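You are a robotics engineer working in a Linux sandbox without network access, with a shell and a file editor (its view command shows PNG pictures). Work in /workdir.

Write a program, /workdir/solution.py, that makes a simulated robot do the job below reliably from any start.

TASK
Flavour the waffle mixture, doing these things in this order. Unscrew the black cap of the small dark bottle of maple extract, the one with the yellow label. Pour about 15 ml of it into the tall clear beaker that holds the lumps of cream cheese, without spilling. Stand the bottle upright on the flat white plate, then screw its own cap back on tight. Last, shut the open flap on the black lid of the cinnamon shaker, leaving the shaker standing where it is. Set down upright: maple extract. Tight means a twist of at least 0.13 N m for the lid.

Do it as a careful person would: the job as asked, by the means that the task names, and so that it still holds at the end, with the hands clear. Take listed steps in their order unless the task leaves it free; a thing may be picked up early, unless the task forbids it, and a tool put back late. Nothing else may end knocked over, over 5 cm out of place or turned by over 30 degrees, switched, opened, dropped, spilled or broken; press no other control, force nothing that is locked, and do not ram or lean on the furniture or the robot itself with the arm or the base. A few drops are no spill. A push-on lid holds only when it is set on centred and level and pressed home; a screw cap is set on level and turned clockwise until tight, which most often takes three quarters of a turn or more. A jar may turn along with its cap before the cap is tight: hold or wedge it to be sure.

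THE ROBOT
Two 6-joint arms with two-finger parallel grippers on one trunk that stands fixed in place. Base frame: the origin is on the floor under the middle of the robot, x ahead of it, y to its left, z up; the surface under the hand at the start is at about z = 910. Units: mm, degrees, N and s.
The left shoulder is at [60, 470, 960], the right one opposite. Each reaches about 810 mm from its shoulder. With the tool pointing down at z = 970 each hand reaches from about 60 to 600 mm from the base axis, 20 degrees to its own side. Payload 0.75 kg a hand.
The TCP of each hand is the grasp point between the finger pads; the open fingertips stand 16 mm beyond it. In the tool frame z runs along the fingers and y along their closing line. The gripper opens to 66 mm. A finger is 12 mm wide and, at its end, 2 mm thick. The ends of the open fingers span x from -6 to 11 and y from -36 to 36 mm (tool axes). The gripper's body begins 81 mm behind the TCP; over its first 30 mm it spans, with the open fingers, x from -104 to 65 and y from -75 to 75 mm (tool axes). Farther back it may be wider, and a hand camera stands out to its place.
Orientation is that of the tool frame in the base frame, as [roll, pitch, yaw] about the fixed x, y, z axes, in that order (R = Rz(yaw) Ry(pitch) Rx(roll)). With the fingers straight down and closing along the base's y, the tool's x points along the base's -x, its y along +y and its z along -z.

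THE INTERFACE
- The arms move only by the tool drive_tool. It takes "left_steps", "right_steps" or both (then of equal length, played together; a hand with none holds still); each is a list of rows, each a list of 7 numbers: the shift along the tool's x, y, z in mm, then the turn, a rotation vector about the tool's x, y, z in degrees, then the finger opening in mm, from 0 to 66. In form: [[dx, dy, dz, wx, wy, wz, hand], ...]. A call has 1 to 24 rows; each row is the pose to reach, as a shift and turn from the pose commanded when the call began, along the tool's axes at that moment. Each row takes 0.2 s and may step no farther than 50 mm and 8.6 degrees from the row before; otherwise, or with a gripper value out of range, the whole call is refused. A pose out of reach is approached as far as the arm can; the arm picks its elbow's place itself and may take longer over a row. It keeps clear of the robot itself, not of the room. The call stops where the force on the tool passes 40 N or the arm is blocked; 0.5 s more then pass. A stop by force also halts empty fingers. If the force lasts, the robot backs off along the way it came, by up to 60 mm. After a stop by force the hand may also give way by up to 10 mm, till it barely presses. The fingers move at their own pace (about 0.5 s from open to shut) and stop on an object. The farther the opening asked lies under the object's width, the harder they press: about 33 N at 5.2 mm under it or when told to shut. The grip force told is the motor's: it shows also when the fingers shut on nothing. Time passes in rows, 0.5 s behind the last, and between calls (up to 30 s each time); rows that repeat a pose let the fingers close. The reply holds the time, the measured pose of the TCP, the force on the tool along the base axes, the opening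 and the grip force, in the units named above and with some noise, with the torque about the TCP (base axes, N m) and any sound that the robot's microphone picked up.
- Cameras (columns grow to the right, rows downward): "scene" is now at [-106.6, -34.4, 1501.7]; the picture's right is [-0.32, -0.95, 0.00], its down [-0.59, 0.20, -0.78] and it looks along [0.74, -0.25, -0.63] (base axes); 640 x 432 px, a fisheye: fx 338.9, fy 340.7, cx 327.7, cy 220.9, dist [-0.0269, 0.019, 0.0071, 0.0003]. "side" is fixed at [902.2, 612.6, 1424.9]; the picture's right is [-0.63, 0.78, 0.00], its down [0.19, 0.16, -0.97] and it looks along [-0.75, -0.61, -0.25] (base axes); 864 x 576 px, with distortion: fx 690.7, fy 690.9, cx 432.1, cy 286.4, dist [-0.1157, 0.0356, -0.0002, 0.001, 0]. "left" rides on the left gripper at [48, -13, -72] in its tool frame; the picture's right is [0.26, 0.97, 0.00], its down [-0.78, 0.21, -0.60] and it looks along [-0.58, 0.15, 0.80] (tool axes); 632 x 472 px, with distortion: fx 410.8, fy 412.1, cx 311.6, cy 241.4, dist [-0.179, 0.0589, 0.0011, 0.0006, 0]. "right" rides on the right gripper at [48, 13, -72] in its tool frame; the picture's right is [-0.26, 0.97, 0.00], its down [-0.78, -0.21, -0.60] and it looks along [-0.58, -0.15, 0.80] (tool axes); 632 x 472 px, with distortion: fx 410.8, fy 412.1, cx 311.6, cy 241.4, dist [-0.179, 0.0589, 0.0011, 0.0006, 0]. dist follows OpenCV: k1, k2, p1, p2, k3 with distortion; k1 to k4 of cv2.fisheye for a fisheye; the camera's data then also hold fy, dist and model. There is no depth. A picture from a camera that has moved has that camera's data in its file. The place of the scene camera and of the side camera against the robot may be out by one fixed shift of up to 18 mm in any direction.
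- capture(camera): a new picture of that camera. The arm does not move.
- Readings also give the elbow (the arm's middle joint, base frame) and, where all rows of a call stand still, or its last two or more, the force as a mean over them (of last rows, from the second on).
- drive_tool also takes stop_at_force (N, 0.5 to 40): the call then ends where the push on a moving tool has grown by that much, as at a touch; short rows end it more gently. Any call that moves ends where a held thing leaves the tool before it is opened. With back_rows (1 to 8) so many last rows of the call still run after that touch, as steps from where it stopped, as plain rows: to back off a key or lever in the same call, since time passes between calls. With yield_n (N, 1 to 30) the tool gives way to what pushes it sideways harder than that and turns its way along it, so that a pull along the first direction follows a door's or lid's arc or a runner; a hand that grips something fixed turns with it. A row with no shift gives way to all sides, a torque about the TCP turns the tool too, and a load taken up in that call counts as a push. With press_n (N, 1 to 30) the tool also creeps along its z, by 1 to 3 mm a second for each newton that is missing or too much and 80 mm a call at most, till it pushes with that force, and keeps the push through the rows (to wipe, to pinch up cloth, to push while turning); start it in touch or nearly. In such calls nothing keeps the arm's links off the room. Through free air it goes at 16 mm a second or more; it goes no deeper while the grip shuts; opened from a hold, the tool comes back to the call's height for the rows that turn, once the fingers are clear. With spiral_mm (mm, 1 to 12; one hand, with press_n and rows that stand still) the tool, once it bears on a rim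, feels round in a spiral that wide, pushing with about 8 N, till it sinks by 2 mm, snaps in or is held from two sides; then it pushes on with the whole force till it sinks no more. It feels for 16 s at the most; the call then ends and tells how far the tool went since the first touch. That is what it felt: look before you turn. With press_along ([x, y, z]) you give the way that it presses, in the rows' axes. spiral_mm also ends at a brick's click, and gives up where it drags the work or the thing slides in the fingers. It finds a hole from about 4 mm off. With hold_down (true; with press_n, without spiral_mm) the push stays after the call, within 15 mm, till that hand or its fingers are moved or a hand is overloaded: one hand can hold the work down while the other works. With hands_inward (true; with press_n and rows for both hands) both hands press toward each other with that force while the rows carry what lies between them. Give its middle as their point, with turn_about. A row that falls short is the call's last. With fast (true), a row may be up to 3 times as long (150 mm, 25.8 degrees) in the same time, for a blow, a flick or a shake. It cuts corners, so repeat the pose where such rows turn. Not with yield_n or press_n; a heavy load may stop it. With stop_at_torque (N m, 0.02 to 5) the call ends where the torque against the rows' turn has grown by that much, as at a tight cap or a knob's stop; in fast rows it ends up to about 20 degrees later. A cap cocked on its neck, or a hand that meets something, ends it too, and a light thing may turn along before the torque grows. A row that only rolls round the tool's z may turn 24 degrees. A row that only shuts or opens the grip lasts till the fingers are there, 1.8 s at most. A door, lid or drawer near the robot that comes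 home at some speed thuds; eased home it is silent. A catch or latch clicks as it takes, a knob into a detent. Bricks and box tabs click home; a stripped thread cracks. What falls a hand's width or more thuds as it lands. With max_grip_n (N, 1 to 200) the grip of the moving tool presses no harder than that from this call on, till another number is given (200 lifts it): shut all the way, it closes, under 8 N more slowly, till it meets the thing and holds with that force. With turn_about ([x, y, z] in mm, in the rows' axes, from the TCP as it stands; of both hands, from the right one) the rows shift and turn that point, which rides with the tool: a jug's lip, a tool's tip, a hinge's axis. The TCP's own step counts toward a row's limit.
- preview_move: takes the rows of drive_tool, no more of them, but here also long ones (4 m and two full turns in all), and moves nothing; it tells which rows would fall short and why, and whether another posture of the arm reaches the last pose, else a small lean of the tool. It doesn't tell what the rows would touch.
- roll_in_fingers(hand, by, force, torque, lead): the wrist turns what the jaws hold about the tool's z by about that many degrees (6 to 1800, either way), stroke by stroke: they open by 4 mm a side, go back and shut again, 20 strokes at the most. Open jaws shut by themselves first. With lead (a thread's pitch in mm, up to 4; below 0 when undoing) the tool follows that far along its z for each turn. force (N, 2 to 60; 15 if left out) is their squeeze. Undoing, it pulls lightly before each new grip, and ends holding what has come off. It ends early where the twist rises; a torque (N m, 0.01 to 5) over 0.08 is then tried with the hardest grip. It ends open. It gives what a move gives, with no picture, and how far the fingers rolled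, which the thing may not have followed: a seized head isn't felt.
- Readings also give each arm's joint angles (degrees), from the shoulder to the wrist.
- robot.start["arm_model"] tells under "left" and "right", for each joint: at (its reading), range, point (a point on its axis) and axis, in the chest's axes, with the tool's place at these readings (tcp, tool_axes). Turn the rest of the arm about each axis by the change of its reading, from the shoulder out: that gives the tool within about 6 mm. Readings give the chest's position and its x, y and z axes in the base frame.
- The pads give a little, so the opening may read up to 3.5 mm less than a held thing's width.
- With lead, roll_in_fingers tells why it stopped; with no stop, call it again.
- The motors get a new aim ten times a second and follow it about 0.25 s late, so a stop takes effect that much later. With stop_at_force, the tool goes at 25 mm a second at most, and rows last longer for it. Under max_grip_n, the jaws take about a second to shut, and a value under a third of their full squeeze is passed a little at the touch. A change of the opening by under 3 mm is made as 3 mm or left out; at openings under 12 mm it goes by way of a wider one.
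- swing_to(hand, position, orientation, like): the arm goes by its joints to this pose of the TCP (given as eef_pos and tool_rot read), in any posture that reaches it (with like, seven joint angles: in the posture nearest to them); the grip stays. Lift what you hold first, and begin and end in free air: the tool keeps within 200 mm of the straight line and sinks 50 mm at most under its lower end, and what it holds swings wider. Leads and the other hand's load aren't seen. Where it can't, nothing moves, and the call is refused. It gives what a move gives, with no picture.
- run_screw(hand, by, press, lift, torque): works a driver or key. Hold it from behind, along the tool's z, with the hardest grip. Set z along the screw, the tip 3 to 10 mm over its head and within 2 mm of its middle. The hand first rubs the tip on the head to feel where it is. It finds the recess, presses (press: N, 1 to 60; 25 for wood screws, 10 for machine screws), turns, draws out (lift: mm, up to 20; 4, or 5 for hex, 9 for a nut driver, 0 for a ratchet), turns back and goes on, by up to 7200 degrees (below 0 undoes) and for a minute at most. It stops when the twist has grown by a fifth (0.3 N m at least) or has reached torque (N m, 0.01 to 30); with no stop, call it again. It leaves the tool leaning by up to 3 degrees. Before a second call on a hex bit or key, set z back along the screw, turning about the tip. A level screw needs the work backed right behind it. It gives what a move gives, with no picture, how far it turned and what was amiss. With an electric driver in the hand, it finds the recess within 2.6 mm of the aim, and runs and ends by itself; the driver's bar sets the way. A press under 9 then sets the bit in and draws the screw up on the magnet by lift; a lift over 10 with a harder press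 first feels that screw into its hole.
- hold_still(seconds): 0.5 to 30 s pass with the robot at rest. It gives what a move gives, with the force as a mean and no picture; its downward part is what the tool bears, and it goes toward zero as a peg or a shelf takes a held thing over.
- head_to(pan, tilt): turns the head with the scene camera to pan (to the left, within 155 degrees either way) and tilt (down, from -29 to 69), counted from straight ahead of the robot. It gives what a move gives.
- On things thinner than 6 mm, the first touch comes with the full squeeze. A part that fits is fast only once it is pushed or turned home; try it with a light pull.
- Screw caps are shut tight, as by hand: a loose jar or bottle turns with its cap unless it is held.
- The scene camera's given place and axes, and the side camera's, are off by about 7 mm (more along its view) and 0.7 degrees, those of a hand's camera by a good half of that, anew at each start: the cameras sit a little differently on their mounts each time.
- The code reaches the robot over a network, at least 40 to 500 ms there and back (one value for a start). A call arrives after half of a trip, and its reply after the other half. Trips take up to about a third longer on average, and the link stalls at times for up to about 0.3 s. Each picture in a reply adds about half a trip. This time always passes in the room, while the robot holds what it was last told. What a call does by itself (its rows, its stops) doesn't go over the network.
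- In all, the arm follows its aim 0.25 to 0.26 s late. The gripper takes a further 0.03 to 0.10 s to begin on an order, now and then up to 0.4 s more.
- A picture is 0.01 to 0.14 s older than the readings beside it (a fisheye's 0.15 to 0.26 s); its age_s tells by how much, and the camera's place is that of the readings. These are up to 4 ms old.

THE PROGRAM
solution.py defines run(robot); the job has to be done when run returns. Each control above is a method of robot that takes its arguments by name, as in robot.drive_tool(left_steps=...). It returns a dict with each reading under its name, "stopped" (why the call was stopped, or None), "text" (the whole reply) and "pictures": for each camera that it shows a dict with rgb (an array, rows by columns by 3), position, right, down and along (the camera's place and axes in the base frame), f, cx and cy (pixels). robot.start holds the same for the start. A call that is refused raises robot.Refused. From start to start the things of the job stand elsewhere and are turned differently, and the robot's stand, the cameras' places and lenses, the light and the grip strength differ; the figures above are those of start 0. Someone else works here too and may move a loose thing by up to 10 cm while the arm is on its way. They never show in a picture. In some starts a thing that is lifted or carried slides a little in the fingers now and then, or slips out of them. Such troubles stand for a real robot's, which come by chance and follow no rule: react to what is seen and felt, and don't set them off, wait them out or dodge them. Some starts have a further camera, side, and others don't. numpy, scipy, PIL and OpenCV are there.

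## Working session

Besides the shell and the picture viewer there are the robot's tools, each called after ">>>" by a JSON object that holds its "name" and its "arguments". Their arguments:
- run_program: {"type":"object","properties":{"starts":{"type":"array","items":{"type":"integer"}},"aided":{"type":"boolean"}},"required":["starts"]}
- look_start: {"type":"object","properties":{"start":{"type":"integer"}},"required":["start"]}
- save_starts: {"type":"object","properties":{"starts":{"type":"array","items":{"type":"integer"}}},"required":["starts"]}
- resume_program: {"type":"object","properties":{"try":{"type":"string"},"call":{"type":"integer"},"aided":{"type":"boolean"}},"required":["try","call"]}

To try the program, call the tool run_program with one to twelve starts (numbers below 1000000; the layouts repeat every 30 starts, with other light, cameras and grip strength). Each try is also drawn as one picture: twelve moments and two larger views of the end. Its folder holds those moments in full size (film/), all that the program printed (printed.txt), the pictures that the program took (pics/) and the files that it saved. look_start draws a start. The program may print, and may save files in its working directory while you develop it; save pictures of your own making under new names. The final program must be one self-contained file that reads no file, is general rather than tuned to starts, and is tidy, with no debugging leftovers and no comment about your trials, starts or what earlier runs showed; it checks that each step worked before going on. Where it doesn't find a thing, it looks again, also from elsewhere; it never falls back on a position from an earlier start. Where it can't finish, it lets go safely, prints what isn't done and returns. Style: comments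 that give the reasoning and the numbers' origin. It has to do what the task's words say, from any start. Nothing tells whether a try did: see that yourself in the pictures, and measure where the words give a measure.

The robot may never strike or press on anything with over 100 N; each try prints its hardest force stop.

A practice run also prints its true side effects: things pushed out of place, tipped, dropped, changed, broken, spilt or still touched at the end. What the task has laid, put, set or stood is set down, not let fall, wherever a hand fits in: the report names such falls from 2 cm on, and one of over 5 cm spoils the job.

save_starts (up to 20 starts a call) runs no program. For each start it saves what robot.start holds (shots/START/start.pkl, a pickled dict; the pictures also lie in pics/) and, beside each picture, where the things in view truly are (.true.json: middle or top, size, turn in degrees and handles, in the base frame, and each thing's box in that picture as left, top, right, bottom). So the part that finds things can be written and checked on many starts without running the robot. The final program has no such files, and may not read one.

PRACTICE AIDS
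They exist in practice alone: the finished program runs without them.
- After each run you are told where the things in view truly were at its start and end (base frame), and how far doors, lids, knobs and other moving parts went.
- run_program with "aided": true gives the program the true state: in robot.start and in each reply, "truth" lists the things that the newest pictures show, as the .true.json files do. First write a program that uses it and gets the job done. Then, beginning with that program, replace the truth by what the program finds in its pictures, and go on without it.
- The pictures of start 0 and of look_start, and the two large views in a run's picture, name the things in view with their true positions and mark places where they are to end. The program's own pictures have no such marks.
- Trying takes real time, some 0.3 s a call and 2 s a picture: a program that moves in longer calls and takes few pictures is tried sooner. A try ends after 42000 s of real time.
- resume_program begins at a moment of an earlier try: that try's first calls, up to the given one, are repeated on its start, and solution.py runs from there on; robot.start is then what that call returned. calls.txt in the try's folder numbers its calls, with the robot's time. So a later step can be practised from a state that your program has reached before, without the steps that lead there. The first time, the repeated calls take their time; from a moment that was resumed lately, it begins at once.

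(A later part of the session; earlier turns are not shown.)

>>> {"name": "run_program", "arguments": {"starts": [168,169,170,171,172,173,174,175,176,177,178,179], "aided": false}}

```text
start 168: the program ran to its end; ended at 157 s after 101 calls; force stops 0; side effects: none; picture: runs/076_start168/film.png
truly, at the start (base frame, mm): maple extract bottle middle [278.0, -71.0, 955.0], turned 92.0 degrees; mixing beaker middle [416.0, 4.0, 1005.0], turned -69.0 degrees; side plate middle [379.0, -323.0, 920.0], turned -84.0 degrees; cinnamon shaker flap middle [379.0, 180.0, 1055.0], turned to 88.0 degrees (shut 0.0, open 110.0); tongs middle [514.0, -431.0, 925.0], turned -90.0 degrees; cinnamon shaker cap middle [380.0, 180.0, 1029.0], turned -90.0 degrees; cereal bowl middle [564.0, 377.0, 962.0], turned -90.0 degrees; blender beater disc middle [575.0, -517.0, 940.0], turned to -0.0 degrees (shut 0.0, open 360.0); cinnamon shaker middle [380.0, 180.0, 972.0], turned -90.0 degrees; stick blender middle [575.0, -341.0, 940.0], turned -90.0 degrees; blender button middle [575.0, -232.0, 969.0], slid to -0.0 (shut 0.0, open 3.0); lid middle [278.0, -71.0, 995.0], turned 92.0 degrees
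truly, at the end (base frame, mm): 
truly, parts that move: cinnamon shaker flap turns from 0 (shut) to 110 (open) degrees: 88 at the start, 88 to 88 on the way, 88 at the end; blender beater disc turns from 0 (shut) to 360 (open) degrees: -0 at the start, -0 to -0 on the way, -0 at the end; blender button slides from 0 (shut) to 3 (open) mm: -0 at the start, -0 to -0 on the way, -0 at the end; cutlery drawer slides from 0 (shut) to 360 (open) mm: 0 at the start, 0 to 0 on the way, 0 at the end; left gadget drawer slides from 0 (shut) to 360 (open) mm: 0 at the start, 0 to 0 on the way, 0 at the end
Not done: unscrew the cap: the right hand has lost what it held.
Not done: pour 15 ml into the beaker.
Not done: stand the bottle on the plate.
Not done: screw the cap on tight.
Not done: shut the shaker's flap.

start 169: the program ran to its end; ended at 541 s after 348 calls; force stops 2, the hardest at 40 N; side effects: none; picture: runs/076_start169/film.png
truly, at the start (base frame, mm): maple extract bottle middle [420.0, 98.0, 955.0], turned -37.0 degrees; mixing beaker middle [544.0, 172.0, 1005.0], turned 51.0 degrees; side plate middle [485.0, -251.0, 920.0], turned -15.0 degrees; cinnamon shaker flap middle [529.0, 330.0, 1055.0], turned to 88.0 degrees (shut 0.0, open 110.0); cinnamon shaker cap middle [530.0, 330.0, 1029.0], turned -90.0 degrees; cinnamon shaker middle [530.0, 330.0, 972.0], turned -90.0 degrees; lid middle [420.0, 98.0, 995.0], turned -37.0 degrees; cream cheese slice middle [555.0, 163.0, 971.0]; cream cheese lump middle [542.0, 169.0, 939.0]
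truly, at the end (base frame, mm): maple extract bottle middle [482.0, -245.0, 962.0], turned 106.0 degrees; mixing beaker middle [544.0, 172.0, 1005.0], turned 51.0 degrees; side plate middle [485.0, -251.0, 920.0], turned -15.0 degrees; cinnamon shaker flap middle [516.0, 330.0, 1041.0], turned to -0.0 degrees (shut 0.0, open 110.0); cinnamon shaker cap middle [530.0, 330.0, 1029.0], turned -90.0 degrees; cinnamon shaker middle [530.0, 330.0, 972.0], turned -90.0 degrees; lid middle [482.0, -245.0, 1002.0], turned -175.0 degrees; cream cheese slice middle [555.0, 163.0, 971.0]; cream cheese lump middle [542.0, 169.0, 939.0]
truly, parts that move: cinnamon shaker flap turns from 0 (shut) to 110 (open) degrees: 88 at the start, -0 to 90.2 on the way, -0 at the end; left gadget drawer slides from 0 (shut) to 360 (open) mm: 0 at the start, 0 to 0 on the way, 0 at the end; blender button slides from 0 (shut) to 3 (open) mm: -0 at the start, -0 to -0 on the way, -0 at the end; cutlery drawer slides from 0 (shut) to 360 (open) mm: 0 at the start, 0 to 0 on the way, 0 at the end; blender beater disc turns from 0 (shut) to 360 (open) degrees: -0 at the start, -0 to -0 on the way, -0 at the end; right gadget drawer slides from 0 (shut) to 360 (open) mm: 0 at the start, 0 to 0 on the way, 0 at the end

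start 170: the program ran to its end; ended at 437 s after 367 calls; force stops 1, the hardest at 40 N; side effects: none; picture: runs/076_start170/film.png
truly, at the start (base frame, mm): maple extract bottle middle [415.0, -137.0, 955.0], turned 50.0 degrees; mixing beaker middle [383.0, 33.0, 1005.0], turned 106.0 degrees; side plate middle [354.0, -367.0, 920.0], turned -158.0 degrees; cinnamon shaker flap middle [379.0, 180.0, 1055.0], turned to 88.0 degrees (shut 0.0, open 110.0); tongs middle [514.0, -431.0, 925.0], turned -90.0 degrees; cinnamon shaker cap middle [380.0, 180.0, 1029.0], turned -90.0 degrees; cereal bowl middle [564.0, 377.0, 962.0], turned -90.0 degrees; cinnamon shaker middle [380.0, 180.0, 972.0], turned -90.0 degrees; lid middle [415.0, -137.0, 995.0], turned 50.0 degrees; stick blender middle [575.0, -341.0, 940.0], turned -90.0 degrees; blender button middle [575.0, -232.0, 969.0], slid to -0.0 (shut 0.0, open 3.0)
truly, at the end (base frame, mm): maple extract bottle middle [353.0, -363.0, 962.0], turned -160.0 degrees; mixing beaker middle [383.0, 33.0, 1005.0], turned 106.0 degrees; side plate middle [354.0, -367.0, 920.0], turned -158.0 degrees; cinnamon shaker flap middle [366.0, 180.0, 1041.0], turned to -0.0 degrees (shut 0.0, open 110.0); lid middle [353.0, -363.0, 1002.0], turned -104.0 degrees; tongs middle [514.0, -431.0, 925.0], turned -90.0 degrees; cinnamon shaker cap middle [380.0, 180.0, 1029.0], turned -90.0 degrees; cereal bowl middle [564.0, 377.0, 962.0], turned -90.0 degrees; cinnamon shaker middle [380.0, 180.0, 972.0], turned -90.0 degrees; stick blender middle [575.0, -341.0, 940.0], turned -90.0 degrees; blender button middle [575.0, -232.0, 969.0], slid to -0.0 (shut 0.0, open 3.0)
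truly, parts that move: cinnamon shaker flap turns from 0 (shut) to 110 (open) degrees: 88 at the start, -0 to 88 on the way, -0 at the end; blender button slides from 0 (shut) to 3 (open) mm: -0 at the start, -0 to -0 on the way, -0 at the end; left gadget drawer slides from 0 (shut) to 360 (open) mm: 0 at the start, 0 to 0 on the way, 0 at the end; cutlery drawer slides from 0 (shut) to 360 (open) mm: 0 at the start, 0 to 0 on the way, 0 at the end; right gadget drawer slides from 0 (shut) to 360 (open) mm: 0 at the start, 0 to 0 on the way, 0 at the end

start 171: the program ran to its end; ended at 379 s after 287 calls; force stops 2, the hardest at 40 N; side effects: none; picture: runs/076_start171/film.png
truly, at the start (base frame, mm): maple extract bottle middle [415.0, -130.0, 955.0], turned -16.0 degrees; mixing beaker middle [433.0, 71.0, 1005.0], turned 98.0 degrees; side plate middle [402.0, -390.0, 920.0], turned -146.0 degrees; cinnamon shaker flap middle [429.0, 180.0, 1055.0], turned to 88.0 degrees (shut 0.0, open 110.0); cinnamon shaker cap middle [430.0, 180.0, 1029.0], turned -90.0 degrees; tongs middle [564.0, -431.0, 925.0], turned -90.0 degrees; cinnamon shaker middle [430.0, 180.0, 972.0], turned -90.0 degrees; cereal bowl middle [614.0, 377.0, 962.0], turned -90.0 degrees; lid middle [415.0, -130.0, 995.0], turned -16.0 degrees; stick blender middle [625.0, -341.0, 940.0], turned -90.0 degrees; blender button middle [625.0, -232.0, 969.0], slid to -0.0 (shut 0.0, open 3.0)
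truly, at the end (base frame, mm): maple extract bottle middle [406.0, -378.0, 962.0], turned 113.0 degrees; mixing beaker middle [433.0, 71.0, 1005.0], turned 98.0 degrees; side plate middle [402.0, -390.0, 920.0], turned -146.0 degrees; cinnamon shaker flap middle [416.0, 180.0, 1041.0], turned to -0.0 degrees (shut 0.0, open 110.0); lid middle [406.0, -378.0, 1002.0], turned 172.0 degrees; cinnamon shaker cap middle [430.0, 180.0, 1029.0], turned -90.0 degrees; tongs middle [564.0, -431.0, 925.0], turned -90.0 degrees; cinnamon shaker middle [430.0, 180.0, 972.0], turned -90.0 degrees; cereal bowl middle [614.0, 377.0, 962.0], turned -90.0 degrees; stick blender middle [625.0, -341.0, 940.0], turned -90.0 degrees; blender button middle [625.0, -232.0, 969.0], slid to -0.0 (shut 0.0, open 3.0)
truly, parts that move: cinnamon shaker flap turns from 0 (shut) to 110 (open) degrees: 88 at the start, -0 to 88 on the way, -0 at the end; blender button slides from 0 (shut) to 3 (open) mm: -0 at the start, -0 to -0 on the way, -0 at the end; left gadget drawer slides from 0 (shut) to 360 (open) mm: 0 at the start, 0 to 0 on the way, 0 at the end; right gadget drawer slides from 0 (shut) to 360 (open) mm: 0 at the start, 0 to 0 on the way, 0 at the end; cutlery drawer slides from 0 (shut) to 360 (open) mm: 0 at the start, 0 to 0 on the way, 0 at the end

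start 172: the program ran to its end; ended at 505 s after 353 calls; force stops 1, the hardest at 40 N; side effects: none; picture: runs/076_start172/film.png
truly, at the start (base frame, mm): maple extract bottle middle [346.0, -81.0, 955.0], turned -95.0 degrees; mixing beaker middle [339.0, 51.0, 1005.0], turned -153.0 degrees; side plate middle [335.0, -372.0, 920.0], turned -49.0 degrees; cinnamon shaker flap middle [379.0, 180.0, 1055.0], turned to 88.0 degrees (shut 0.0, open 110.0); tongs middle [514.0, -431.0, 925.0], turned -90.0 degrees; cinnamon shaker cap middle [380.0, 180.0, 1029.0], turned -90.0 degrees; cereal bowl middle [564.0, 377.0, 962.0], turned -90.0 degrees; cinnamon shaker middle [380.0, 180.0, 972.0], turned -90.0 degrees; stick blender middle [575.0, -341.0, 940.0], turned -90.0 degrees; blender button middle [575.0, -232.0, 969.0], slid to -0.0 (shut 0.0, open 3.0); lid middle [346.0, -81.0, 995.0], turned -95.0 degrees; cream cheese slice middle [332.0, 64.0, 971.0]
truly, at the end (base frame, mm): maple extract bottle middle [334.0, -372.0, 962.0], turned 58.0 degrees; mixing beaker middle [339.0, 51.0, 1005.0], turned -153.0 degrees; side plate middle [335.0, -372.0, 920.0], turned -49.0 degrees; cinnamon shaker flap middle [368.0, 181.0, 1041.0], turned to -0.0 degrees (shut 0.0, open 110.0); lid middle [334.0, -372.0, 1002.0], turned 123.0 degrees; tongs middle [514.0, -431.0, 925.0], turned -90.0 degrees; cinnamon shaker cap middle [382.0, 181.0, 1029.0], turned -90.0 degrees; cereal bowl middle [564.0, 377.0, 962.0], turned -90.0 degrees; cinnamon shaker middle [382.0, 181.0, 972.0], turned -90.0 degrees; stick blender middle [575.0, -341.0, 940.0], turned -90.0 degrees; blender button middle [575.0, -232.0, 969.0], slid to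 -0.0 (shut 0.0, open 3.0)
truly, parts that move: cinnamon shaker flap turns from 0 (shut) to 110 (open) degrees: 88 at the start, -0 to 88 on the way, -0 at the end; blender button slides from 0 (shut) to 3 (open) mm: -0 at the start, -0 to -0 on the way, -0 at the end; left gadget drawer slides from 0 (shut) to 360 (open) mm: 0 at the start, 0 to 0 on the way, 0 at the end; cutlery drawer slides from 0 (shut) to 360 (open) mm: 0 at the start, 0 to 0 on the way, 0 at the end; right gadget drawer slides from 0 (shut) to 360 (open) mm: 0 at the start, 0 to 0 on the way, 0 at the end; cane syrup bottle flip lid turns from 0 (shut) to 150 (open) degrees: -0 at the start, -0 to -0 on the way, -0 at the end

start 173: the program ran to its end; ended at 413 s after 309 calls; force stops 1, the hardest at 40 N; side effects: none; picture: runs/076_start173/film.png
truly, at the start (base frame, mm): maple extract bottle middle [395.0, -147.0, 955.0], turned 108.0 degrees; mixing beaker middle [382.0, 47.0, 1005.0], turned -60.0 degrees; side plate middle [334.0, -384.0, 920.0], turned 163.0 degrees; cinnamon shaker flap middle [379.0, 180.0, 1055.0], turned to 88.0 degrees (shut 0.0, open 110.0); tongs middle [514.0, -431.0, 925.0], turned -90.0 degrees; cinnamon shaker cap middle [380.0, 180.0, 1029.0], turned -90.0 degrees; cereal bowl middle [564.0, 377.0, 962.0], turned -90.0 degrees; cinnamon shaker middle [380.0, 180.0, 972.0], turned -90.0 degrees; lid middle [395.0, -147.0, 995.0], turned 108.0 degrees; stick blender middle [575.0, -341.0, 940.0], turned -90.0 degrees; blender button middle [575.0, -232.0, 969.0], slid to -0.0 (shut 0.0, open 3.0)
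truly, at the end (base frame, mm): maple extract bottle middle [339.0, -372.0, 962.0], turned -117.0 degrees; mixing beaker middle [382.0, 47.0, 1005.0], turned -60.0 degrees; side plate middle [334.0, -384.0, 920.0], turned 163.0 degrees; cinnamon shaker flap middle [366.0, 180.0, 1041.0], turned to -0.0 degrees (shut 0.0, open 110.0); lid middle [339.0, -372.0, 1002.0], turned -50.0 degrees; cinnamon shaker cap middle [380.0, 180.0, 1029.0], turned -90.0 degrees; tongs middle [514.0, -431.0, 925.0], turned -90.0 degrees; cereal bowl middle [564.0, 377.0, 962.0], turned -90.0 degrees; cinnamon shaker middle [380.0, 180.0, 972.0], turned -90.0 degrees; stick blender middle [575.0, -341.0, 940.0], turned -90.0 degrees; blender button middle [575.0, -232.0, 969.0], slid to -0.0 (shut 0.0, open 3.0)
truly, parts that move: cinnamon shaker flap turns from 0 (shut) to 110 (open) degrees: 88 at the start, -0 to 88 on the way, -0 at the end; blender button slides from 0 (shut) to 3 (open) mm: -0 at the start, -0 to -0 on the way, -0 at the end; left gadget drawer slides from 0 (shut) to 360 (open) mm: 0 at the start, 0 to 0 on the way, 0 at the end; cutlery drawer slides from 0 (shut) to 360 (open) mm: 0 at the start, 0 to 0 on the way, 0 at the end; right gadget drawer slides from 0 (shut) to 360 (open) mm: 0 at the start, 0 to 0 on the way, 0 at the end

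start 174: the program ran to its end; ended at 433 s after 348 calls; force stops 2, the hardest at 40 N; side effects: none; picture: runs/076_start174/film.png
truly, at the start (base frame, mm): maple extract bottle middle [479.0, -46.0, 955.0], turned -179.0 degrees; mixing beaker middle [529.0, 135.0, 1005.0], turned -67.0 degrees; side plate middle [552.0, -226.0, 920.0], turned 43.0 degrees; cinnamon shaker flap middle [579.0, 280.0, 1055.0], turned to 88.0 degrees (shut 0.0, open 110.0); cinnamon shaker cap middle [580.0, 280.0, 1029.0], turned -90.0 degrees; cinnamon shaker middle [580.0, 280.0, 972.0], turned -90.0 degrees; cream cheese slice middle [515.0, 130.0, 971.0]
truly, at the end (base frame, mm): maple extract bottle middle [522.0, -239.0, 962.0], turned -26.0 degrees; mixing beaker middle [529.0, 135.0, 1005.0], turned -67.0 degrees; side plate middle [552.0, -226.0, 920.0], turned 42.0 degrees; cinnamon shaker flap middle [566.0, 280.0, 1041.0], turned to -0.0 degrees (shut 0.0, open 110.0); lid middle [522.0, -239.0, 1002.0], turned 31.0 degrees; cinnamon shaker cap middle [580.0, 280.0, 1029.0], turned -90.0 degrees; cinnamon shaker middle [580.0, 280.0, 972.0], turned -90.0 degrees; cream cheese slice middle [515.0, 130.0, 971.0]
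truly, parts that move: cinnamon shaker flap turns from 0 (shut) to 110 (open) degrees: 88 at the start, -0 to 88 on the way, -0 at the end; blender button slides from 0 (shut) to 3 (open) mm: -0 at the start, -0 to -0 on the way, -0 at the end; left gadget drawer slides from 0 (shut) to 360 (open) mm: 0 at the start, 0 to 0 on the way, 0 at the end; cutlery drawer slides from 0 (shut) to 360 (open) mm: 0 at the start, 0 to 0 on the way, 0 at the end; right gadget drawer slides from 0 (shut) to 360 (open) mm: 0 at the start, 0 to 0 on the way, 0 at the end

start 175: the program ran to its end; ended at 549 s after 345 calls; force stops 1, the hardest at 40 N; side effects: none; picture: runs/076_start175/film.png
truly, at the start (base frame, mm): maple extract bottle middle [535.0, 8.0, 955.0], turned -65.0 degrees; mixing beaker middle [442.0, 131.0, 1005.0], turned -52.0 degrees; side plate middle [421.0, -250.0, 920.0], turned 94.0 degrees; cinnamon shaker flap middle [429.0, 330.0, 1055.0], turned to 88.0 degrees (shut 0.0, open 110.0); cinnamon shaker cap middle [430.0, 330.0, 1029.0], turned -90.0 degrees; cinnamon shaker middle [430.0, 330.0, 972.0], turned -90.0 degrees; cereal bowl middle [614.0, 527.0, 962.0], turned -90.0 degrees; blender beater disc middle [625.0, -367.0, 940.0], turned to -0.0 degrees (shut 0.0, open 360.0); tongs middle [564.0, -281.0, 925.0], turned -90.0 degrees; cream cheese slice middle [431.0, 122.0, 971.0]; cream cheese lump middle [440.0, 134.0, 939.0]
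truly, at the end (base frame, mm): maple extract bottle middle [421.0, -242.0, 962.0], turned 84.0 degrees; mixing beaker middle [442.0, 131.0, 1005.0], turned -52.0 degrees; side plate middle [421.0, -250.0, 920.0], turned 94.0 degrees; cinnamon shaker flap middle [416.0, 330.0, 1041.0], turned to -0.0 degrees (shut 0.0, open 110.0); cinnamon shaker cap middle [430.0, 330.0, 1029.0], turned -90.0 degrees; cinnamon shaker middle [430.0, 330.0, 972.0], turned -90.0 degrees; lid middle [421.0, -242.0, 1002.0], turned 144.0 degrees; cereal bowl middle [614.0, 527.0, 962.0], turned -90.0 degrees; blender beater disc middle [625.0, -367.0, 940.0], turned to -0.0 degrees (shut 0.0, open 360.0); tongs middle [564.0, -281.0, 925.0], turned -90.0 degrees; cream cheese slice middle [431.0, 122.0, 971.0]; cream cheese lump middle [440.0, 134.0, 939.0]
truly, parts that move: cinnamon shaker flap turns from 0 (shut) to 110 (open) degrees: 88 at the start, -0 to 90.6 on the way, -0 at the end; blender beater disc turns from 0 (shut) to 360 (open) degrees: -0 at the start, -0 to -0 on the way, -0 at the end; blender button slides from 0 (shut) to 3 (open) mm: -0 at the start, -0 to -0 on the way, -0 at the end; left gadget drawer slides from 0 (shut) to 360 (open) mm: 0 at the start, 0 to 0 on the way, 0 at the end; right gadget drawer slides from 0 (shut) to 360 (open) mm: 0 at the start, 0 to 0 on the way, 0 at the end; cutlery drawer slides from 0 (shut) to 360 (open) mm: 0 at the start, 0 to 0 on the way, 0 at the end

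start 176: the program ran to its end; ended at 476 s after 344 calls; force stops 2, the hardest at 40 N; side effects: none; picture: runs/076_start176/film.png
truly, at the start (base frame, mm): maple extract bottle middle [415.0, -32.0, 955.0], turned 69.0 degrees; mixing beaker middle [407.0, 105.0, 1005.0], turned -35.0 degrees; side plate middle [384.0, -303.0, 920.0], turned -109.0 degrees; cinnamon shaker flap middle [429.0, 230.0, 1055.0], turned to 88.0 degrees (shut 0.0, open 110.0); cinnamon shaker cap middle [430.0, 230.0, 1029.0], turned -90.0 degrees; cinnamon shaker middle [430.0, 230.0, 972.0], turned -90.0 degrees; tongs middle [564.0, -381.0, 925.0], turned -90.0 degrees; cereal bowl middle [614.0, 427.0, 962.0], turned -90.0 degrees; cream cheese slice middle [399.0, 93.0, 971.0]; cream cheese lump middle [404.0, 107.0, 939.0]
truly, at the end (base frame, mm): maple extract bottle middle [391.0, -293.0, 962.0], turned -161.0 degrees; mixing beaker middle [407.0, 105.0, 1005.0], turned -35.0 degrees; side plate middle [384.0, -303.0, 920.0], turned -109.0 degrees; cinnamon shaker flap middle [416.0, 230.0, 1041.0], turned to -0.0 degrees (shut 0.0, open 110.0); lid middle [391.0, -293.0, 1002.0], turned -97.0 degrees; cinnamon shaker cap middle [430.0, 230.0, 1029.0], turned -90.0 degrees; cinnamon shaker middle [430.0, 230.0, 972.0], turned -90.0 degrees; cereal bowl middle [614.0, 427.0, 962.0], turned -90.0 degrees; tongs middle [564.0, -381.0, 925.0], turned -90.0 degrees; cream cheese slice middle [399.0, 93.0, 971.0]; cream cheese lump middle [404.0, 107.0, 939.0]
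truly, parts that move: cinnamon shaker flap turns from 0 (shut) to 110 (open) degrees: 88 at the start, -0 to 88 on the way, -0 at the end; blender button slides from 0 (shut) to 3 (open) mm: -0 at the start, -0 to -0 on the way, -0 at the end; left gadget drawer slides from 0 (shut) to 360 (open) mm: 0 at the start, 0 to 0 on the way, 0 at the end; cutlery drawer slides from 0 (shut) to 360 (open) mm: 0 at the start, 0 to 0 on the way, 0 at the end; right gadget drawer slides from 0 (shut) to 360 (open) mm: 0 at the start, 0 to 0 on the way, 0 at the end

start 177: the program ran to its end; ended at 475 s after 408 calls; force stops 2, the hardest at 40 N; side effects: none; picture: runs/076_start177/film.png
truly, at the start (base frame, mm): maple extract bottle middle [390.0, -70.0, 955.0], turned 139.0 degrees; mixing beaker middle [399.0, 64.0, 1005.0], turned 97.0 degrees; side plate middle [330.0, -260.0, 920.0], turned -145.0 degrees; cinnamon shaker flap middle [379.0, 180.0, 1055.0], turned to 88.0 degrees (shut 0.0, open 110.0); tongs middle [514.0, -431.0, 925.0], turned -90.0 degrees; cinnamon shaker cap middle [380.0, 180.0, 1029.0], turned -90.0 degrees; cereal bowl middle [564.0, 377.0, 962.0], turned -90.0 degrees; cinnamon shaker middle [380.0, 180.0, 972.0], turned -90.0 degrees; stick blender middle [575.0, -341.0, 940.0], turned -90.0 degrees; blender button middle [575.0, -232.0, 969.0], slid to -0.0 (shut 0.0, open 3.0); lid middle [390.0, -70.0, 995.0], turned 139.0 degrees
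truly, at the end (base frame, mm): maple extract bottle middle [335.0, -255.0, 962.0], turned -81.0 degrees; mixing beaker middle [399.0, 64.0, 1005.0], turned 97.0 degrees; side plate middle [330.0, -260.0, 920.0], turned -146.0 degrees; cinnamon shaker flap middle [366.0, 180.0, 1041.0], turned to -0.0 degrees (shut 0.0, open 110.0); lid middle [335.0, -255.0, 1002.0], turned -22.0 degrees; tongs middle [514.0, -431.0, 925.0], turned -90.0 degrees; cinnamon shaker cap middle [380.0, 180.0, 1029.0], turned -90.0 degrees; cereal bowl middle [564.0, 377.0, 962.0], turned -90.0 degrees; cinnamon shaker middle [380.0, 180.0, 972.0], turned -90.0 degrees; stick blender middle [575.0, -341.0, 940.0], turned -90.0 degrees; blender button middle [575.0, -232.0, 969.0], slid to -0.0 (shut 0.0, open 3.0)
truly, parts that move: cinnamon shaker flap turns from 0 (shut) to 110 (open) degrees: 88 at the start, -0 to 88 on the way, -0 at the end; blender button slides from 0 (shut) to 3 (open) mm: -0 at the start, -0 to -0 on the way, -0 at the end; left gadget drawer slides from 0 (shut) to 360 (open) mm: 0 at the start, 0 to 0 on the way, 0 at the end; cutlery drawer slides from 0 (shut) to 360 (open) mm: 0 at the start, 0 to 0 on the way, 0 at the end; right gadget drawer slides from 0 (shut) to 360 (open) mm: 0 at the start, 0 to 0 on the way, 0 at the end

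start 178: the program ran to its end; ended at 411 s after 345 calls; force stops 2, the hardest at 40 N; side effects: none; picture: runs/076_start178/film.png
truly, at the start (base frame, mm): maple extract bottle middle [341.0, -112.0, 955.0], turned 177.0 degrees; mixing beaker middle [403.0, 7.0, 1005.0], turned 89.0 degrees; side plate middle [340.0, -251.0, 920.0], turned -179.0 degrees; cinnamon shaker flap middle [379.0, 130.0, 1055.0], turned to 88.0 degrees (shut 0.0, open 110.0); tongs middle [514.0, -481.0, 925.0], turned -90.0 degrees; cereal bowl middle [564.0, 327.0, 962.0], turned -90.0 degrees; cinnamon shaker cap middle [380.0, 130.0, 1029.0], turned -90.0 degrees; stick blender middle [575.0, -391.0, 940.0], turned -90.0 degrees; blender button middle [575.0, -282.0, 969.0], slid to -0.0 (shut 0.0, open 3.0); lid middle [341.0, -112.0, 995.0], turned 177.0 degrees; cinnamon shaker middle [380.0, 130.0, 972.0], turned -90.0 degrees; left gadget drawer middle [447.0, -343.0, 758.0], slid to 0.0 (shut 0.0, open 360.0)
truly, at the end (base frame, mm): maple extract bottle middle [336.0, -246.0, 962.0], turned -21.0 degrees; mixing beaker middle [403.0, 7.0, 1005.0], turned 89.0 degrees; side plate middle [340.0, -251.0, 920.0], turned -179.0 degrees; cinnamon shaker flap middle [366.0, 130.0, 1041.0], turned to -0.0 degrees (shut 0.0, open 110.0); lid middle [336.0, -246.0, 1002.0], turned 39.0 degrees; tongs middle [514.0, -481.0, 925.0], turned -90.0 degrees; cereal bowl middle [564.0, 327.0, 962.0], turned -90.0 degrees; cinnamon shaker cap middle [380.0, 130.0, 1029.0], turned -90.0 degrees; stick blender middle [575.0, -391.0, 940.0], turned -90.0 degrees; blender button middle [575.0, -282.0, 969.0], slid to -0.0 (shut 0.0, open 3.0); cinnamon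 shaker middle [380.0, 130.0, 972.0], turned -90.0 degrees
truly, parts that move: cinnamon shaker flap turns from 0 (shut) to 110 (open) degrees: 88 at the start, -0 to 88 on the way, -0 at the end; blender button slides from 0 (shut) to 3 (open) mm: -0 at the start, -0 to -0 on the way, -0 at the end; left gadget drawer slides from 0 (shut) to 360 (open) mm: 0 at the start, 0 to 0 on the way, 0 at the end; cutlery drawer slides from 0 (shut) to 360 (open) mm: 0 at the start, 0 to 0 on the way, 0 at the end; right gadget drawer slides from 0 (shut) to 360 (open) mm: 0 at the start, 0 to 0 on the way, 0 at the end

start 179: the program ran to its end; ended at 387 s after 320 calls; force stops 2, the hardest at 40 N; side effects: none; picture: runs/076_start179/film.png
truly, at the start (base frame, mm): maple extract bottle middle [464.0, -146.0, 955.0], turned -146.0 degrees; mixing beaker middle [345.0, 57.0, 1005.0], turned -170.0 degrees; side plate middle [365.0, -314.0, 920.0], turned 179.0 degrees; cinnamon shaker flap middle [379.0, 180.0, 1055.0], turned to 88.0 degrees (shut 0.0, open 110.0); tongs middle [514.0, -431.0, 925.0], turned -90.0 degrees; cinnamon shaker cap middle [380.0, 180.0, 1029.0], turned -90.0 degrees; cereal bowl middle [564.0, 377.0, 962.0], turned -90.0 degrees; cinnamon shaker middle [380.0, 180.0, 972.0], turned -90.0 degrees; lid middle [464.0, -146.0, 995.0], turned -146.0 degrees; stick blender middle [575.0, -341.0, 940.0], turned -90.0 degrees; blender button middle [575.0, -232.0, 969.0], slid to -0.0 (shut 0.0, open 3.0); cream cheese slice middle [343.0, 72.0, 971.0]
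truly, at the end (base frame, mm): maple extract bottle middle [368.0, -306.0, 962.0], turned 8.0 degrees; mixing beaker middle [345.0, 57.0, 1005.0], turned -170.0 degrees; side plate middle [365.0, -314.0, 920.0], turned 179.0 degrees; cinnamon shaker flap middle [366.0, 180.0, 1041.0], turned to -0.0 degrees (shut 0.0, open 110.0); lid middle [368.0, -306.0, 1002.0], turned 41.0 degrees; cinnamon shaker cap middle [380.0, 180.0, 1029.0], turned -90.0 degrees; tongs middle [514.0, -431.0, 925.0], turned -90.0 degrees; cereal bowl middle [564.0, 377.0, 962.0], turned -90.0 degrees; cinnamon shaker middle [380.0, 180.0, 972.0], turned -90.0 degrees; stick blender middle [575.0, -341.0, 940.0], turned -90.0 degrees; blender button middle [575.0, -232.0, 969.0], slid to -0.0 (shut 0.0, open 3.0); cream cheese slice middle [343.0, 72.0, 971.0]
truly, parts that move: cinnamon shaker flap turns from 0 (shut) to 110 (open) degrees: 88 at the start, -0 to 88 on the way, -0 at the end; blender button slides from 0 (shut) to 3 (open) mm: -0 at the start, -0 to -0 on the way, -0 at the end; left gadget drawer slides from 0 (shut) to 360 (open) mm: 0 at the start, 0 to 0 on the way, 0 at the end; cutlery drawer slides from 0 (shut) to 360 (open) mm: 0 at the start, 0 to 0 on the way, 0 at the end; right gadget drawer slides from 0 (shut) to 360 (open) mm: 0 at the start, 0 to 0 on the way, 0 at the end
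```

View /workdir/runs/076_start168/film.png

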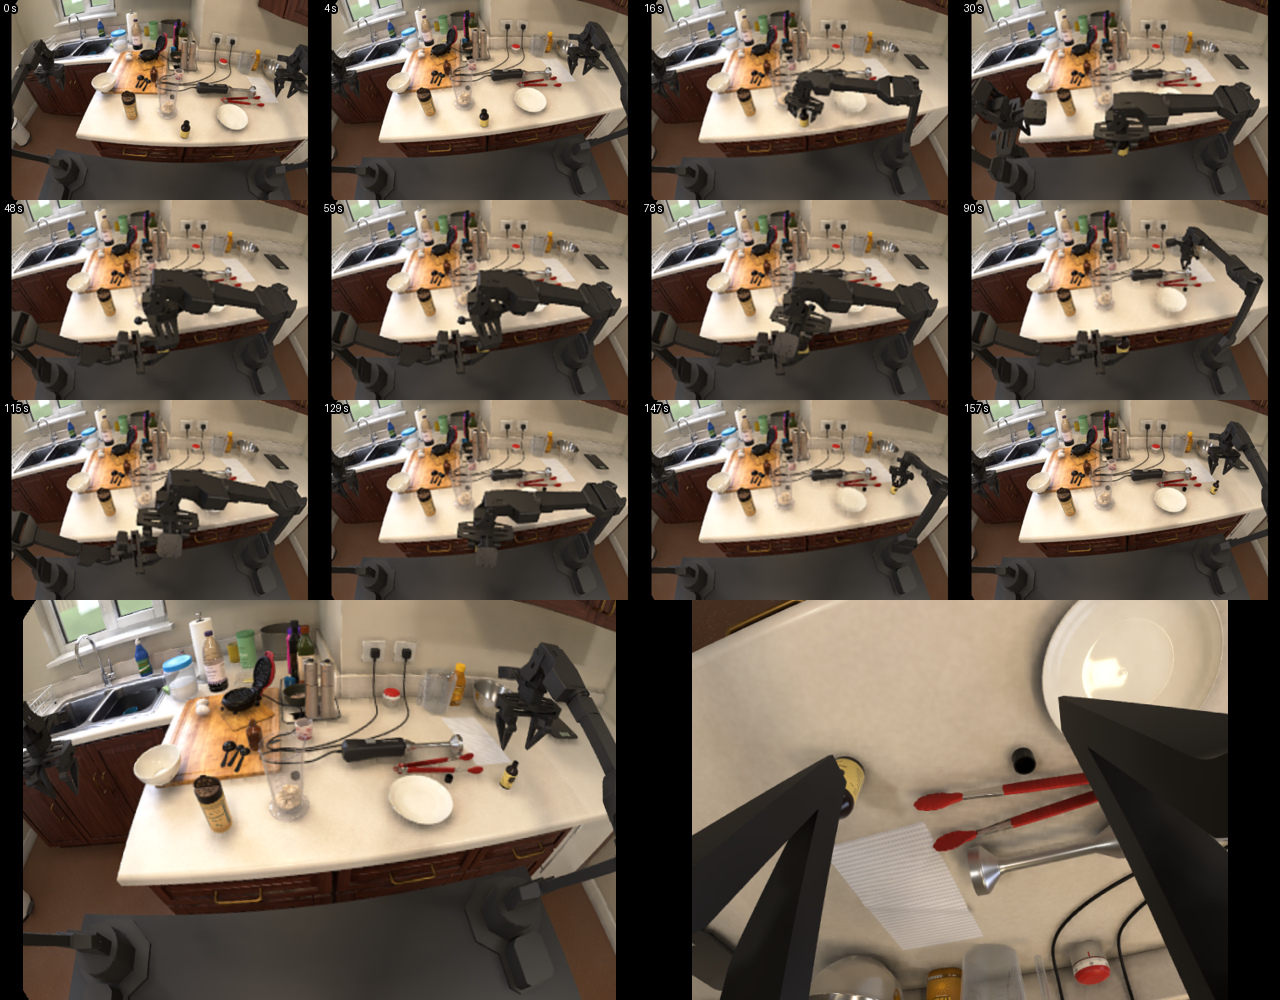

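```bash
cd /workdir; ls runs/076_start168 runs/076_start168/pics runs/076_start168/film; cut -c1-260 runs/076_start168/calls.txt | tail -75
```

```text
runs/076_start168:
calls.txt
film
film.png
pics
printed.txt
solution.py

runs/076_start168/film:
00_0s.png
01_4s.png
02_16s.png
03_30s.png
04_48s.png
05_59s.png
06_78s.png
07_90s.png
08_115s.png
09_129s.png
10_147s.png
11_157s.png

runs/076_start168/pics:
000_left.json
000_left.png
000_right.json
000_right.png
000_scene.json
000_scene.png
000_side.json
000_side.png
003_scene.json
003_scene.png
004_scene.json
004_scene.png
007_scene.json
007_scene.png
008_right.json
008_right.png
011_right.json
011_right.png
015_right.json
015_right.png
020_right.json
020_right.png
022_right.json
022_right.png
026_left.json
026_left.png
029_left.json
029_left.png
033_left.json
033_left.png
041_right.json
041_right.png
049_right.json
049_right.png
057_right.json
057_right.png
067_right.json
067_right.png
085_right.json
085_right.png
093_right.json
093_right.png
104_right.json
104_right.png
108_scene.json
108_scene.png
27 40.6 s drive_tool
28 40.8 s capture
29 42.0 s drive_tool
30 43.5 s drive_tool
31 45.0 s drive_tool
32 46.5 s drive_tool
33 48.1 s drive_tool
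34 48.3 s capture
35 50.1 s drive_tool
36 51.0 s drive_tool
37 51.9 s drive_tool
38 52.8 s drive_tool
39 53.8 s drive_tool
40 54.7 s drive_tool
41 54.9 s capture
42 57.3 s drive_tool
43 58.2 s drive_tool
44 59.2 s drive_tool
45 60.1 s drive_tool
46 61.0 s drive_tool
47 61.9 s drive_tool
48 62.1 s capture
49 64.2 s drive_tool
50 65.2 s drive_tool
51 66.1 s drive_tool
52 67.0 s drive_tool
53 67.9 s drive_tool
54 68.9 s drive_tool
55 69.8 s drive_tool
56 70.0 s capture
57 72.3 s drive_tool
58 77.9 s drive_tool
59 80.7 s drive_tool
60 82.2 s drive_tool
61 83.3 s drive_tool
62 89.7 s drive_tool
63 91.4 s drive_tool
64 93.7 s drive_tool
65 94.6 s drive_tool
66 100.3 s drive_tool
67 102.7 s drive_tool
68 104.4 s drive_tool
69 105.3 s drive_tool
70 105.5 s capture
71 107.8 s drive_tool
72 108.7 s drive_tool
73 109.7 s drive_tool
74 110.6 s drive_tool
75 111.5 s drive_tool
76 112.4 s drive_tool
77 112.6 s capture
78 114.9 s drive_tool
79 116.8 s drive_tool
80 118.3 s drive_tool
81 119.9 s drive_tool
82 122.2 s drive_tool
83 126.3 s swing_to
84 129.4 s drive_tool
85 129.7 s capture
86 135.5 s drive_tool
87 138.2 s drive_tool
88 138.4 s capture
89 141.1 s drive_tool
90 142.0 s drive_tool
91 142.9 s drive_tool
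92 143.8 s drive_tool
93 144.8 s drive_tool
94 145.7 s drive_tool
95 146.6 s drive_tool
96 147.5 s drive_tool
97 149.9 s drive_tool
98 151.2 s drive_tool
99 153.4 s drive_tool
100 155.9 s drive_tool
101 156.8 s drive_tool
```

```bash
cd /workdir; cat dev/mont.py; python3 - <<'E'
import cv2,numpy as np
d='runs/076_start168/'
ims=[cv2.imread(d+f) for f in ['pics/041_right.png','pics/049_right.png','pics/057_right.png','film/06_78s.png','film/07_90s.png','pics/104_right.png']]
ims=[cv2.resize(i,(632,472)) for i in ims]
cv2.imwrite('m1.png',np.vstack([np.hstack(ims[:3]),np.hstack(ims[3:])]))
E
head -30 runs/076_start168/calls.txt; cat runs/076_start168/pics/057_right.json; cat dev/hooks.py
```

```text
import sys; sys.path.insert(0,'/workdir/dev')
from tools import *
cam=sys.argv[2] if len(sys.argv)>2 else '*'
cols=int(sys.argv[3]) if len(sys.argv)>3 else 3
sc=float(sys.argv[4]) if len(sys.argv)>4 else .7
ims=[]
for spec in sys.argv[1].split(','):
    a=spec.split('s'); run=glob.glob(f'/workdir/runs/{int(a[0]):03d}_start'+(a[1] if len(a)>1 else '*'))[0]
    fs=pics(run,cam)
    if len(sys.argv)>5: fs=eval('fs['+sys.argv[5]+']') if ':' in sys.argv[5] else [f for f in fs if int(os.path.basename(f).split('_')[0]) in eval('['+sys.argv[5]+']')]
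    for f in fs:
        im=load(f)['rgb']; s=sc*632/im.shape[1]
        ims.append(label(cv2.resize(im,None,fx=s,fy=s,interpolation=cv2.INTER_AREA if s<1 else cv2.INTER_CUBIC),spec+' '+os.path.basename(f)[:-4]))
    print(run,len(fs))
montage(ims,cols,'/workdir/m1.png')
1 1.4 s head_to
2 2.6 s hold_still
3 2.8 s capture
4 4.1 s capture
5 9.4 s drive_tool
6 9.6 s capture
7 10.1 s capture
8 12.8 s drive_tool
9 14.0 s drive_tool
10 14.2 s capture
11 16.2 s drive_tool
12 17.1 s drive_tool
13 17.4 s capture
14 19.5 s drive_tool
15 21.0 s drive_tool
16 22.7 s drive_tool
17 22.9 s capture
18 26.1 s drive_tool
19 26.4 s capture
20 29.7 s drive_tool
21 33.9 s swing_to
22 34.1 s capture
23 36.5 s drive_tool
24 36.7 s capture
25 38.7 s drive_tool
26 39.6 s drive_tool
27 40.6 s drive_tool
28 40.8 s capture
29 42.0 s drive_tool
30 43.5 s drive_tool
{"position": [114.6, 6.2, 1161.4], "right": [0.9956, -0.091, -0.0244], "down": [-0.0604, -0.8153, 0.5759], "along": [-0.0724, -0.5718, -0.8172], "f": 410.8, "cx": 311.6, "cy": 241.4, "fy": 412.1, "dist": [-0.179, 0.0589, 0.0011, 0.0006, 0], "model": "radial", "age_s": 0.116}
# ======== development harness
FINAL=run
import pickle, base64, time as _time, traceback
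np.set_printoptions(precision=1,suppress=True,linewidth=200)
_LOG=open('log.txt','w'); _print=print
def print(*a,**k): _print(*a,file=_LOG,flush=True)
DEV=dict(n=0,truth={},pic=None)
_call=Link.call
def _c(self,name,**kw):
    r=_call(self,name,**kw); DEV['n']+=1
    if 'clock' in r: DEV['t']=r['clock']
    for t in r.get('truth',[]) or []: DEV['truth'][t['name']]=t
    if r.get('stopped'): print('   STOP',DEV['n'],r['stopped'])
    for l in r['text'].split('\n'):
        if (name!='capture' or 'heard' in l) and not l.startswith(('left_','right_','clock','chest','head ','stops so far','stopped in')) and l.strip() and 'joints allow' not in l: print('    >',DEV['n'],l[:200])
    if name=='capture': DEV['pic']=(DEV['n'],kw['camera'])
    if 'clock' in r: CALLS.append((DEV['n'],name,{k:v for k,v in r.items() if k not in('pictures','text','truth')}))
    return r
CALLS=[]
Link.call=_c
SHAPES={id(v):k for k,v in list(globals().items()) if isinstance(v,Shape)}
FINDS=[]
_find=View.find
def _f(self,shape,centre,reach,*a,**k):
    f=_find(self,shape,centre,reach,*a,**k)
    FINDS.append((DEV['pic'],SHAPES.get(id(shape)),np.array(centre),f.foot,f.axis,f.score))
    if DEV['pic'][1]!='scene' or VERBOSE: print('   find',DEV['pic'],SHAPES.get(id(shape)),'%.2f'%f.score,f.foot,'d',f.foot-centre,'lean',f.axis[:2]*57.3)
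    return f
View.find=_f
_al=Arm.look
def _al2(self):
    v=_al(self); LOOKS.append(dict(n=DEV['n'],side=self.side,pos=np.array(v.camera['position']),eye=v.eye,vaxes=v.axes,tcp=self.tcp,axes=self.axes,gap=self.gap,truth=dict(DEV['truth']))); return v
LOOKS=[]
Arm.look=_al2
def tru(*names):
    T=DEV['truth']; out=[]
    for n in names or ('maple extract bottle','lid'):
        if n in T: out.append('%s %s y%s t%s'%(n[:6],T[n]['centre'],T[n].get('yaw'),T[n].get('tilt')))
    if 'lid' in T and 'maple extract bottle' in T: out.append('rel %d'%((T['lid']['yaw']-T['maple extract bottle']['yaw']+180)%360-180))
    return ' | '.join(out)
def show(a,tag=''): print('  ',tag,DEV['n'],a.side,a.tcp,'q',a.joints,'lead',a.order-a.joints,'gap',a.gap,'F',a.read('force'),'T',a.read('wrist_torque')[2])
_sf=Arm.set_fingers
def _s(self,o): _sf(self,o); show(self,'fingers %d'%o)
Arm.set_fingers=_s
_bd=Arm.bear_down
def _b(self,f,roll=0.):
    r=_bd(self,f,roll)
    if WATCH: self.link.look('scene')
    print('   bear',DEV['n'],f,'F',self.read('force'),'T',self.read('wrist_torque')[2],self.tcp,'q6 %.0f'%self.joints[5],'lean',self.axes[:2,2]*57.3,tru('maple extract bottle') if WATCH else ''); return r
Arm.bear_down=_b
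_lo=Arm.lower
def _l(self,*a,**k):
    t=self.tcp
    if WATCH: self.link.look('scene'); print('      before',tru())
    r=_lo(self,*a,**k)
    if WATCH: self.link.look('scene')
    print('   lower',DEV['n'],r,t,'by',self.tcp-t,tru() if WATCH else ''); return r
Arm.lower=_l
def freeze(job):
    def enc(v):
        if isinstance(v,Arm): return ('@arm',v.side)
        if isinstance(v,Found): return ('@found',v.foot,v.axis,v.score)
        if isinstance(v,dict): return {enc(k):enc(x) for k,x in v.items()}
        return v
    return dict(job={k:enc(v) for k,v in job.__dict__.items() if k not in('link','left','right')},
        arms={a.side:{k:enc(v) for k,v in a.__dict__.items() if k!='link'} for a in (job.left,job.right)},last={k:v for k,v in job.link.last.items() if k not in('pictures','truth')},n=DEV['n'])
def thaw(robot,st):
    job=Job.__new__(Job); job.link=Link(robot)
    if 'clock' not in robot.start: job.link.last=st['last']
    def dec(v):
        if isinstance(v,tuple) and len(v) and isinstance(v[0],str) and v[0]=='@arm': return getattr(job,v[1])
        if isinstance(v,tuple) and len(v) and isinstance(v[0],str) and v[0]=='@found': return Found(*v[1:])
        if isinstance(v,dict): return {dec(k):dec(x) for k,x in v.items()}
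        return v
    for s,d in st['arms'].items():
        a=Arm.__new__(Arm); a.__dict__.update({k:dec(v) for k,v in d.items()}); a.link=job.link; setattr(job,s,a)
    job.__dict__.update({k:dec(v) for k,v in st['job'].items()}); DEV['n']=st['n']
    return job
def run(robot):
    job=thaw(robot,pickle.loads(base64.b64decode(STATE))) if STATE else Job(robot)
    try:
        for name in PLAN:
            t=_time.time()
            (getattr(job,name) if hasattr(job,name) else lambda: globals()[name](job))()
            print('==',name,'call',DEV['n'],'t',DEV.get('t'),'real %d'%(_time.time()-t),tru())
            pickle.dump(freeze(job),open('state_%s.pkl'%name,'wb'))
    except Exception:
        print("FAIL",name,[(f.name,f.lineno) for f in traceback.extract_tb(__import__("sys").exc_info()[2])][1:],traceback.format_exc().split("\n")[-2]); _print(traceback.format_exc()[-80:]); show(job.left); show(job.right)
        for c in ('scene','left','right'): job.link.look(c)
    pickle.dump((CALLS,FINDS),open('log.pkl','wb')); pickle.dump(LOOKS,open('looks.pkl','wb'))
```

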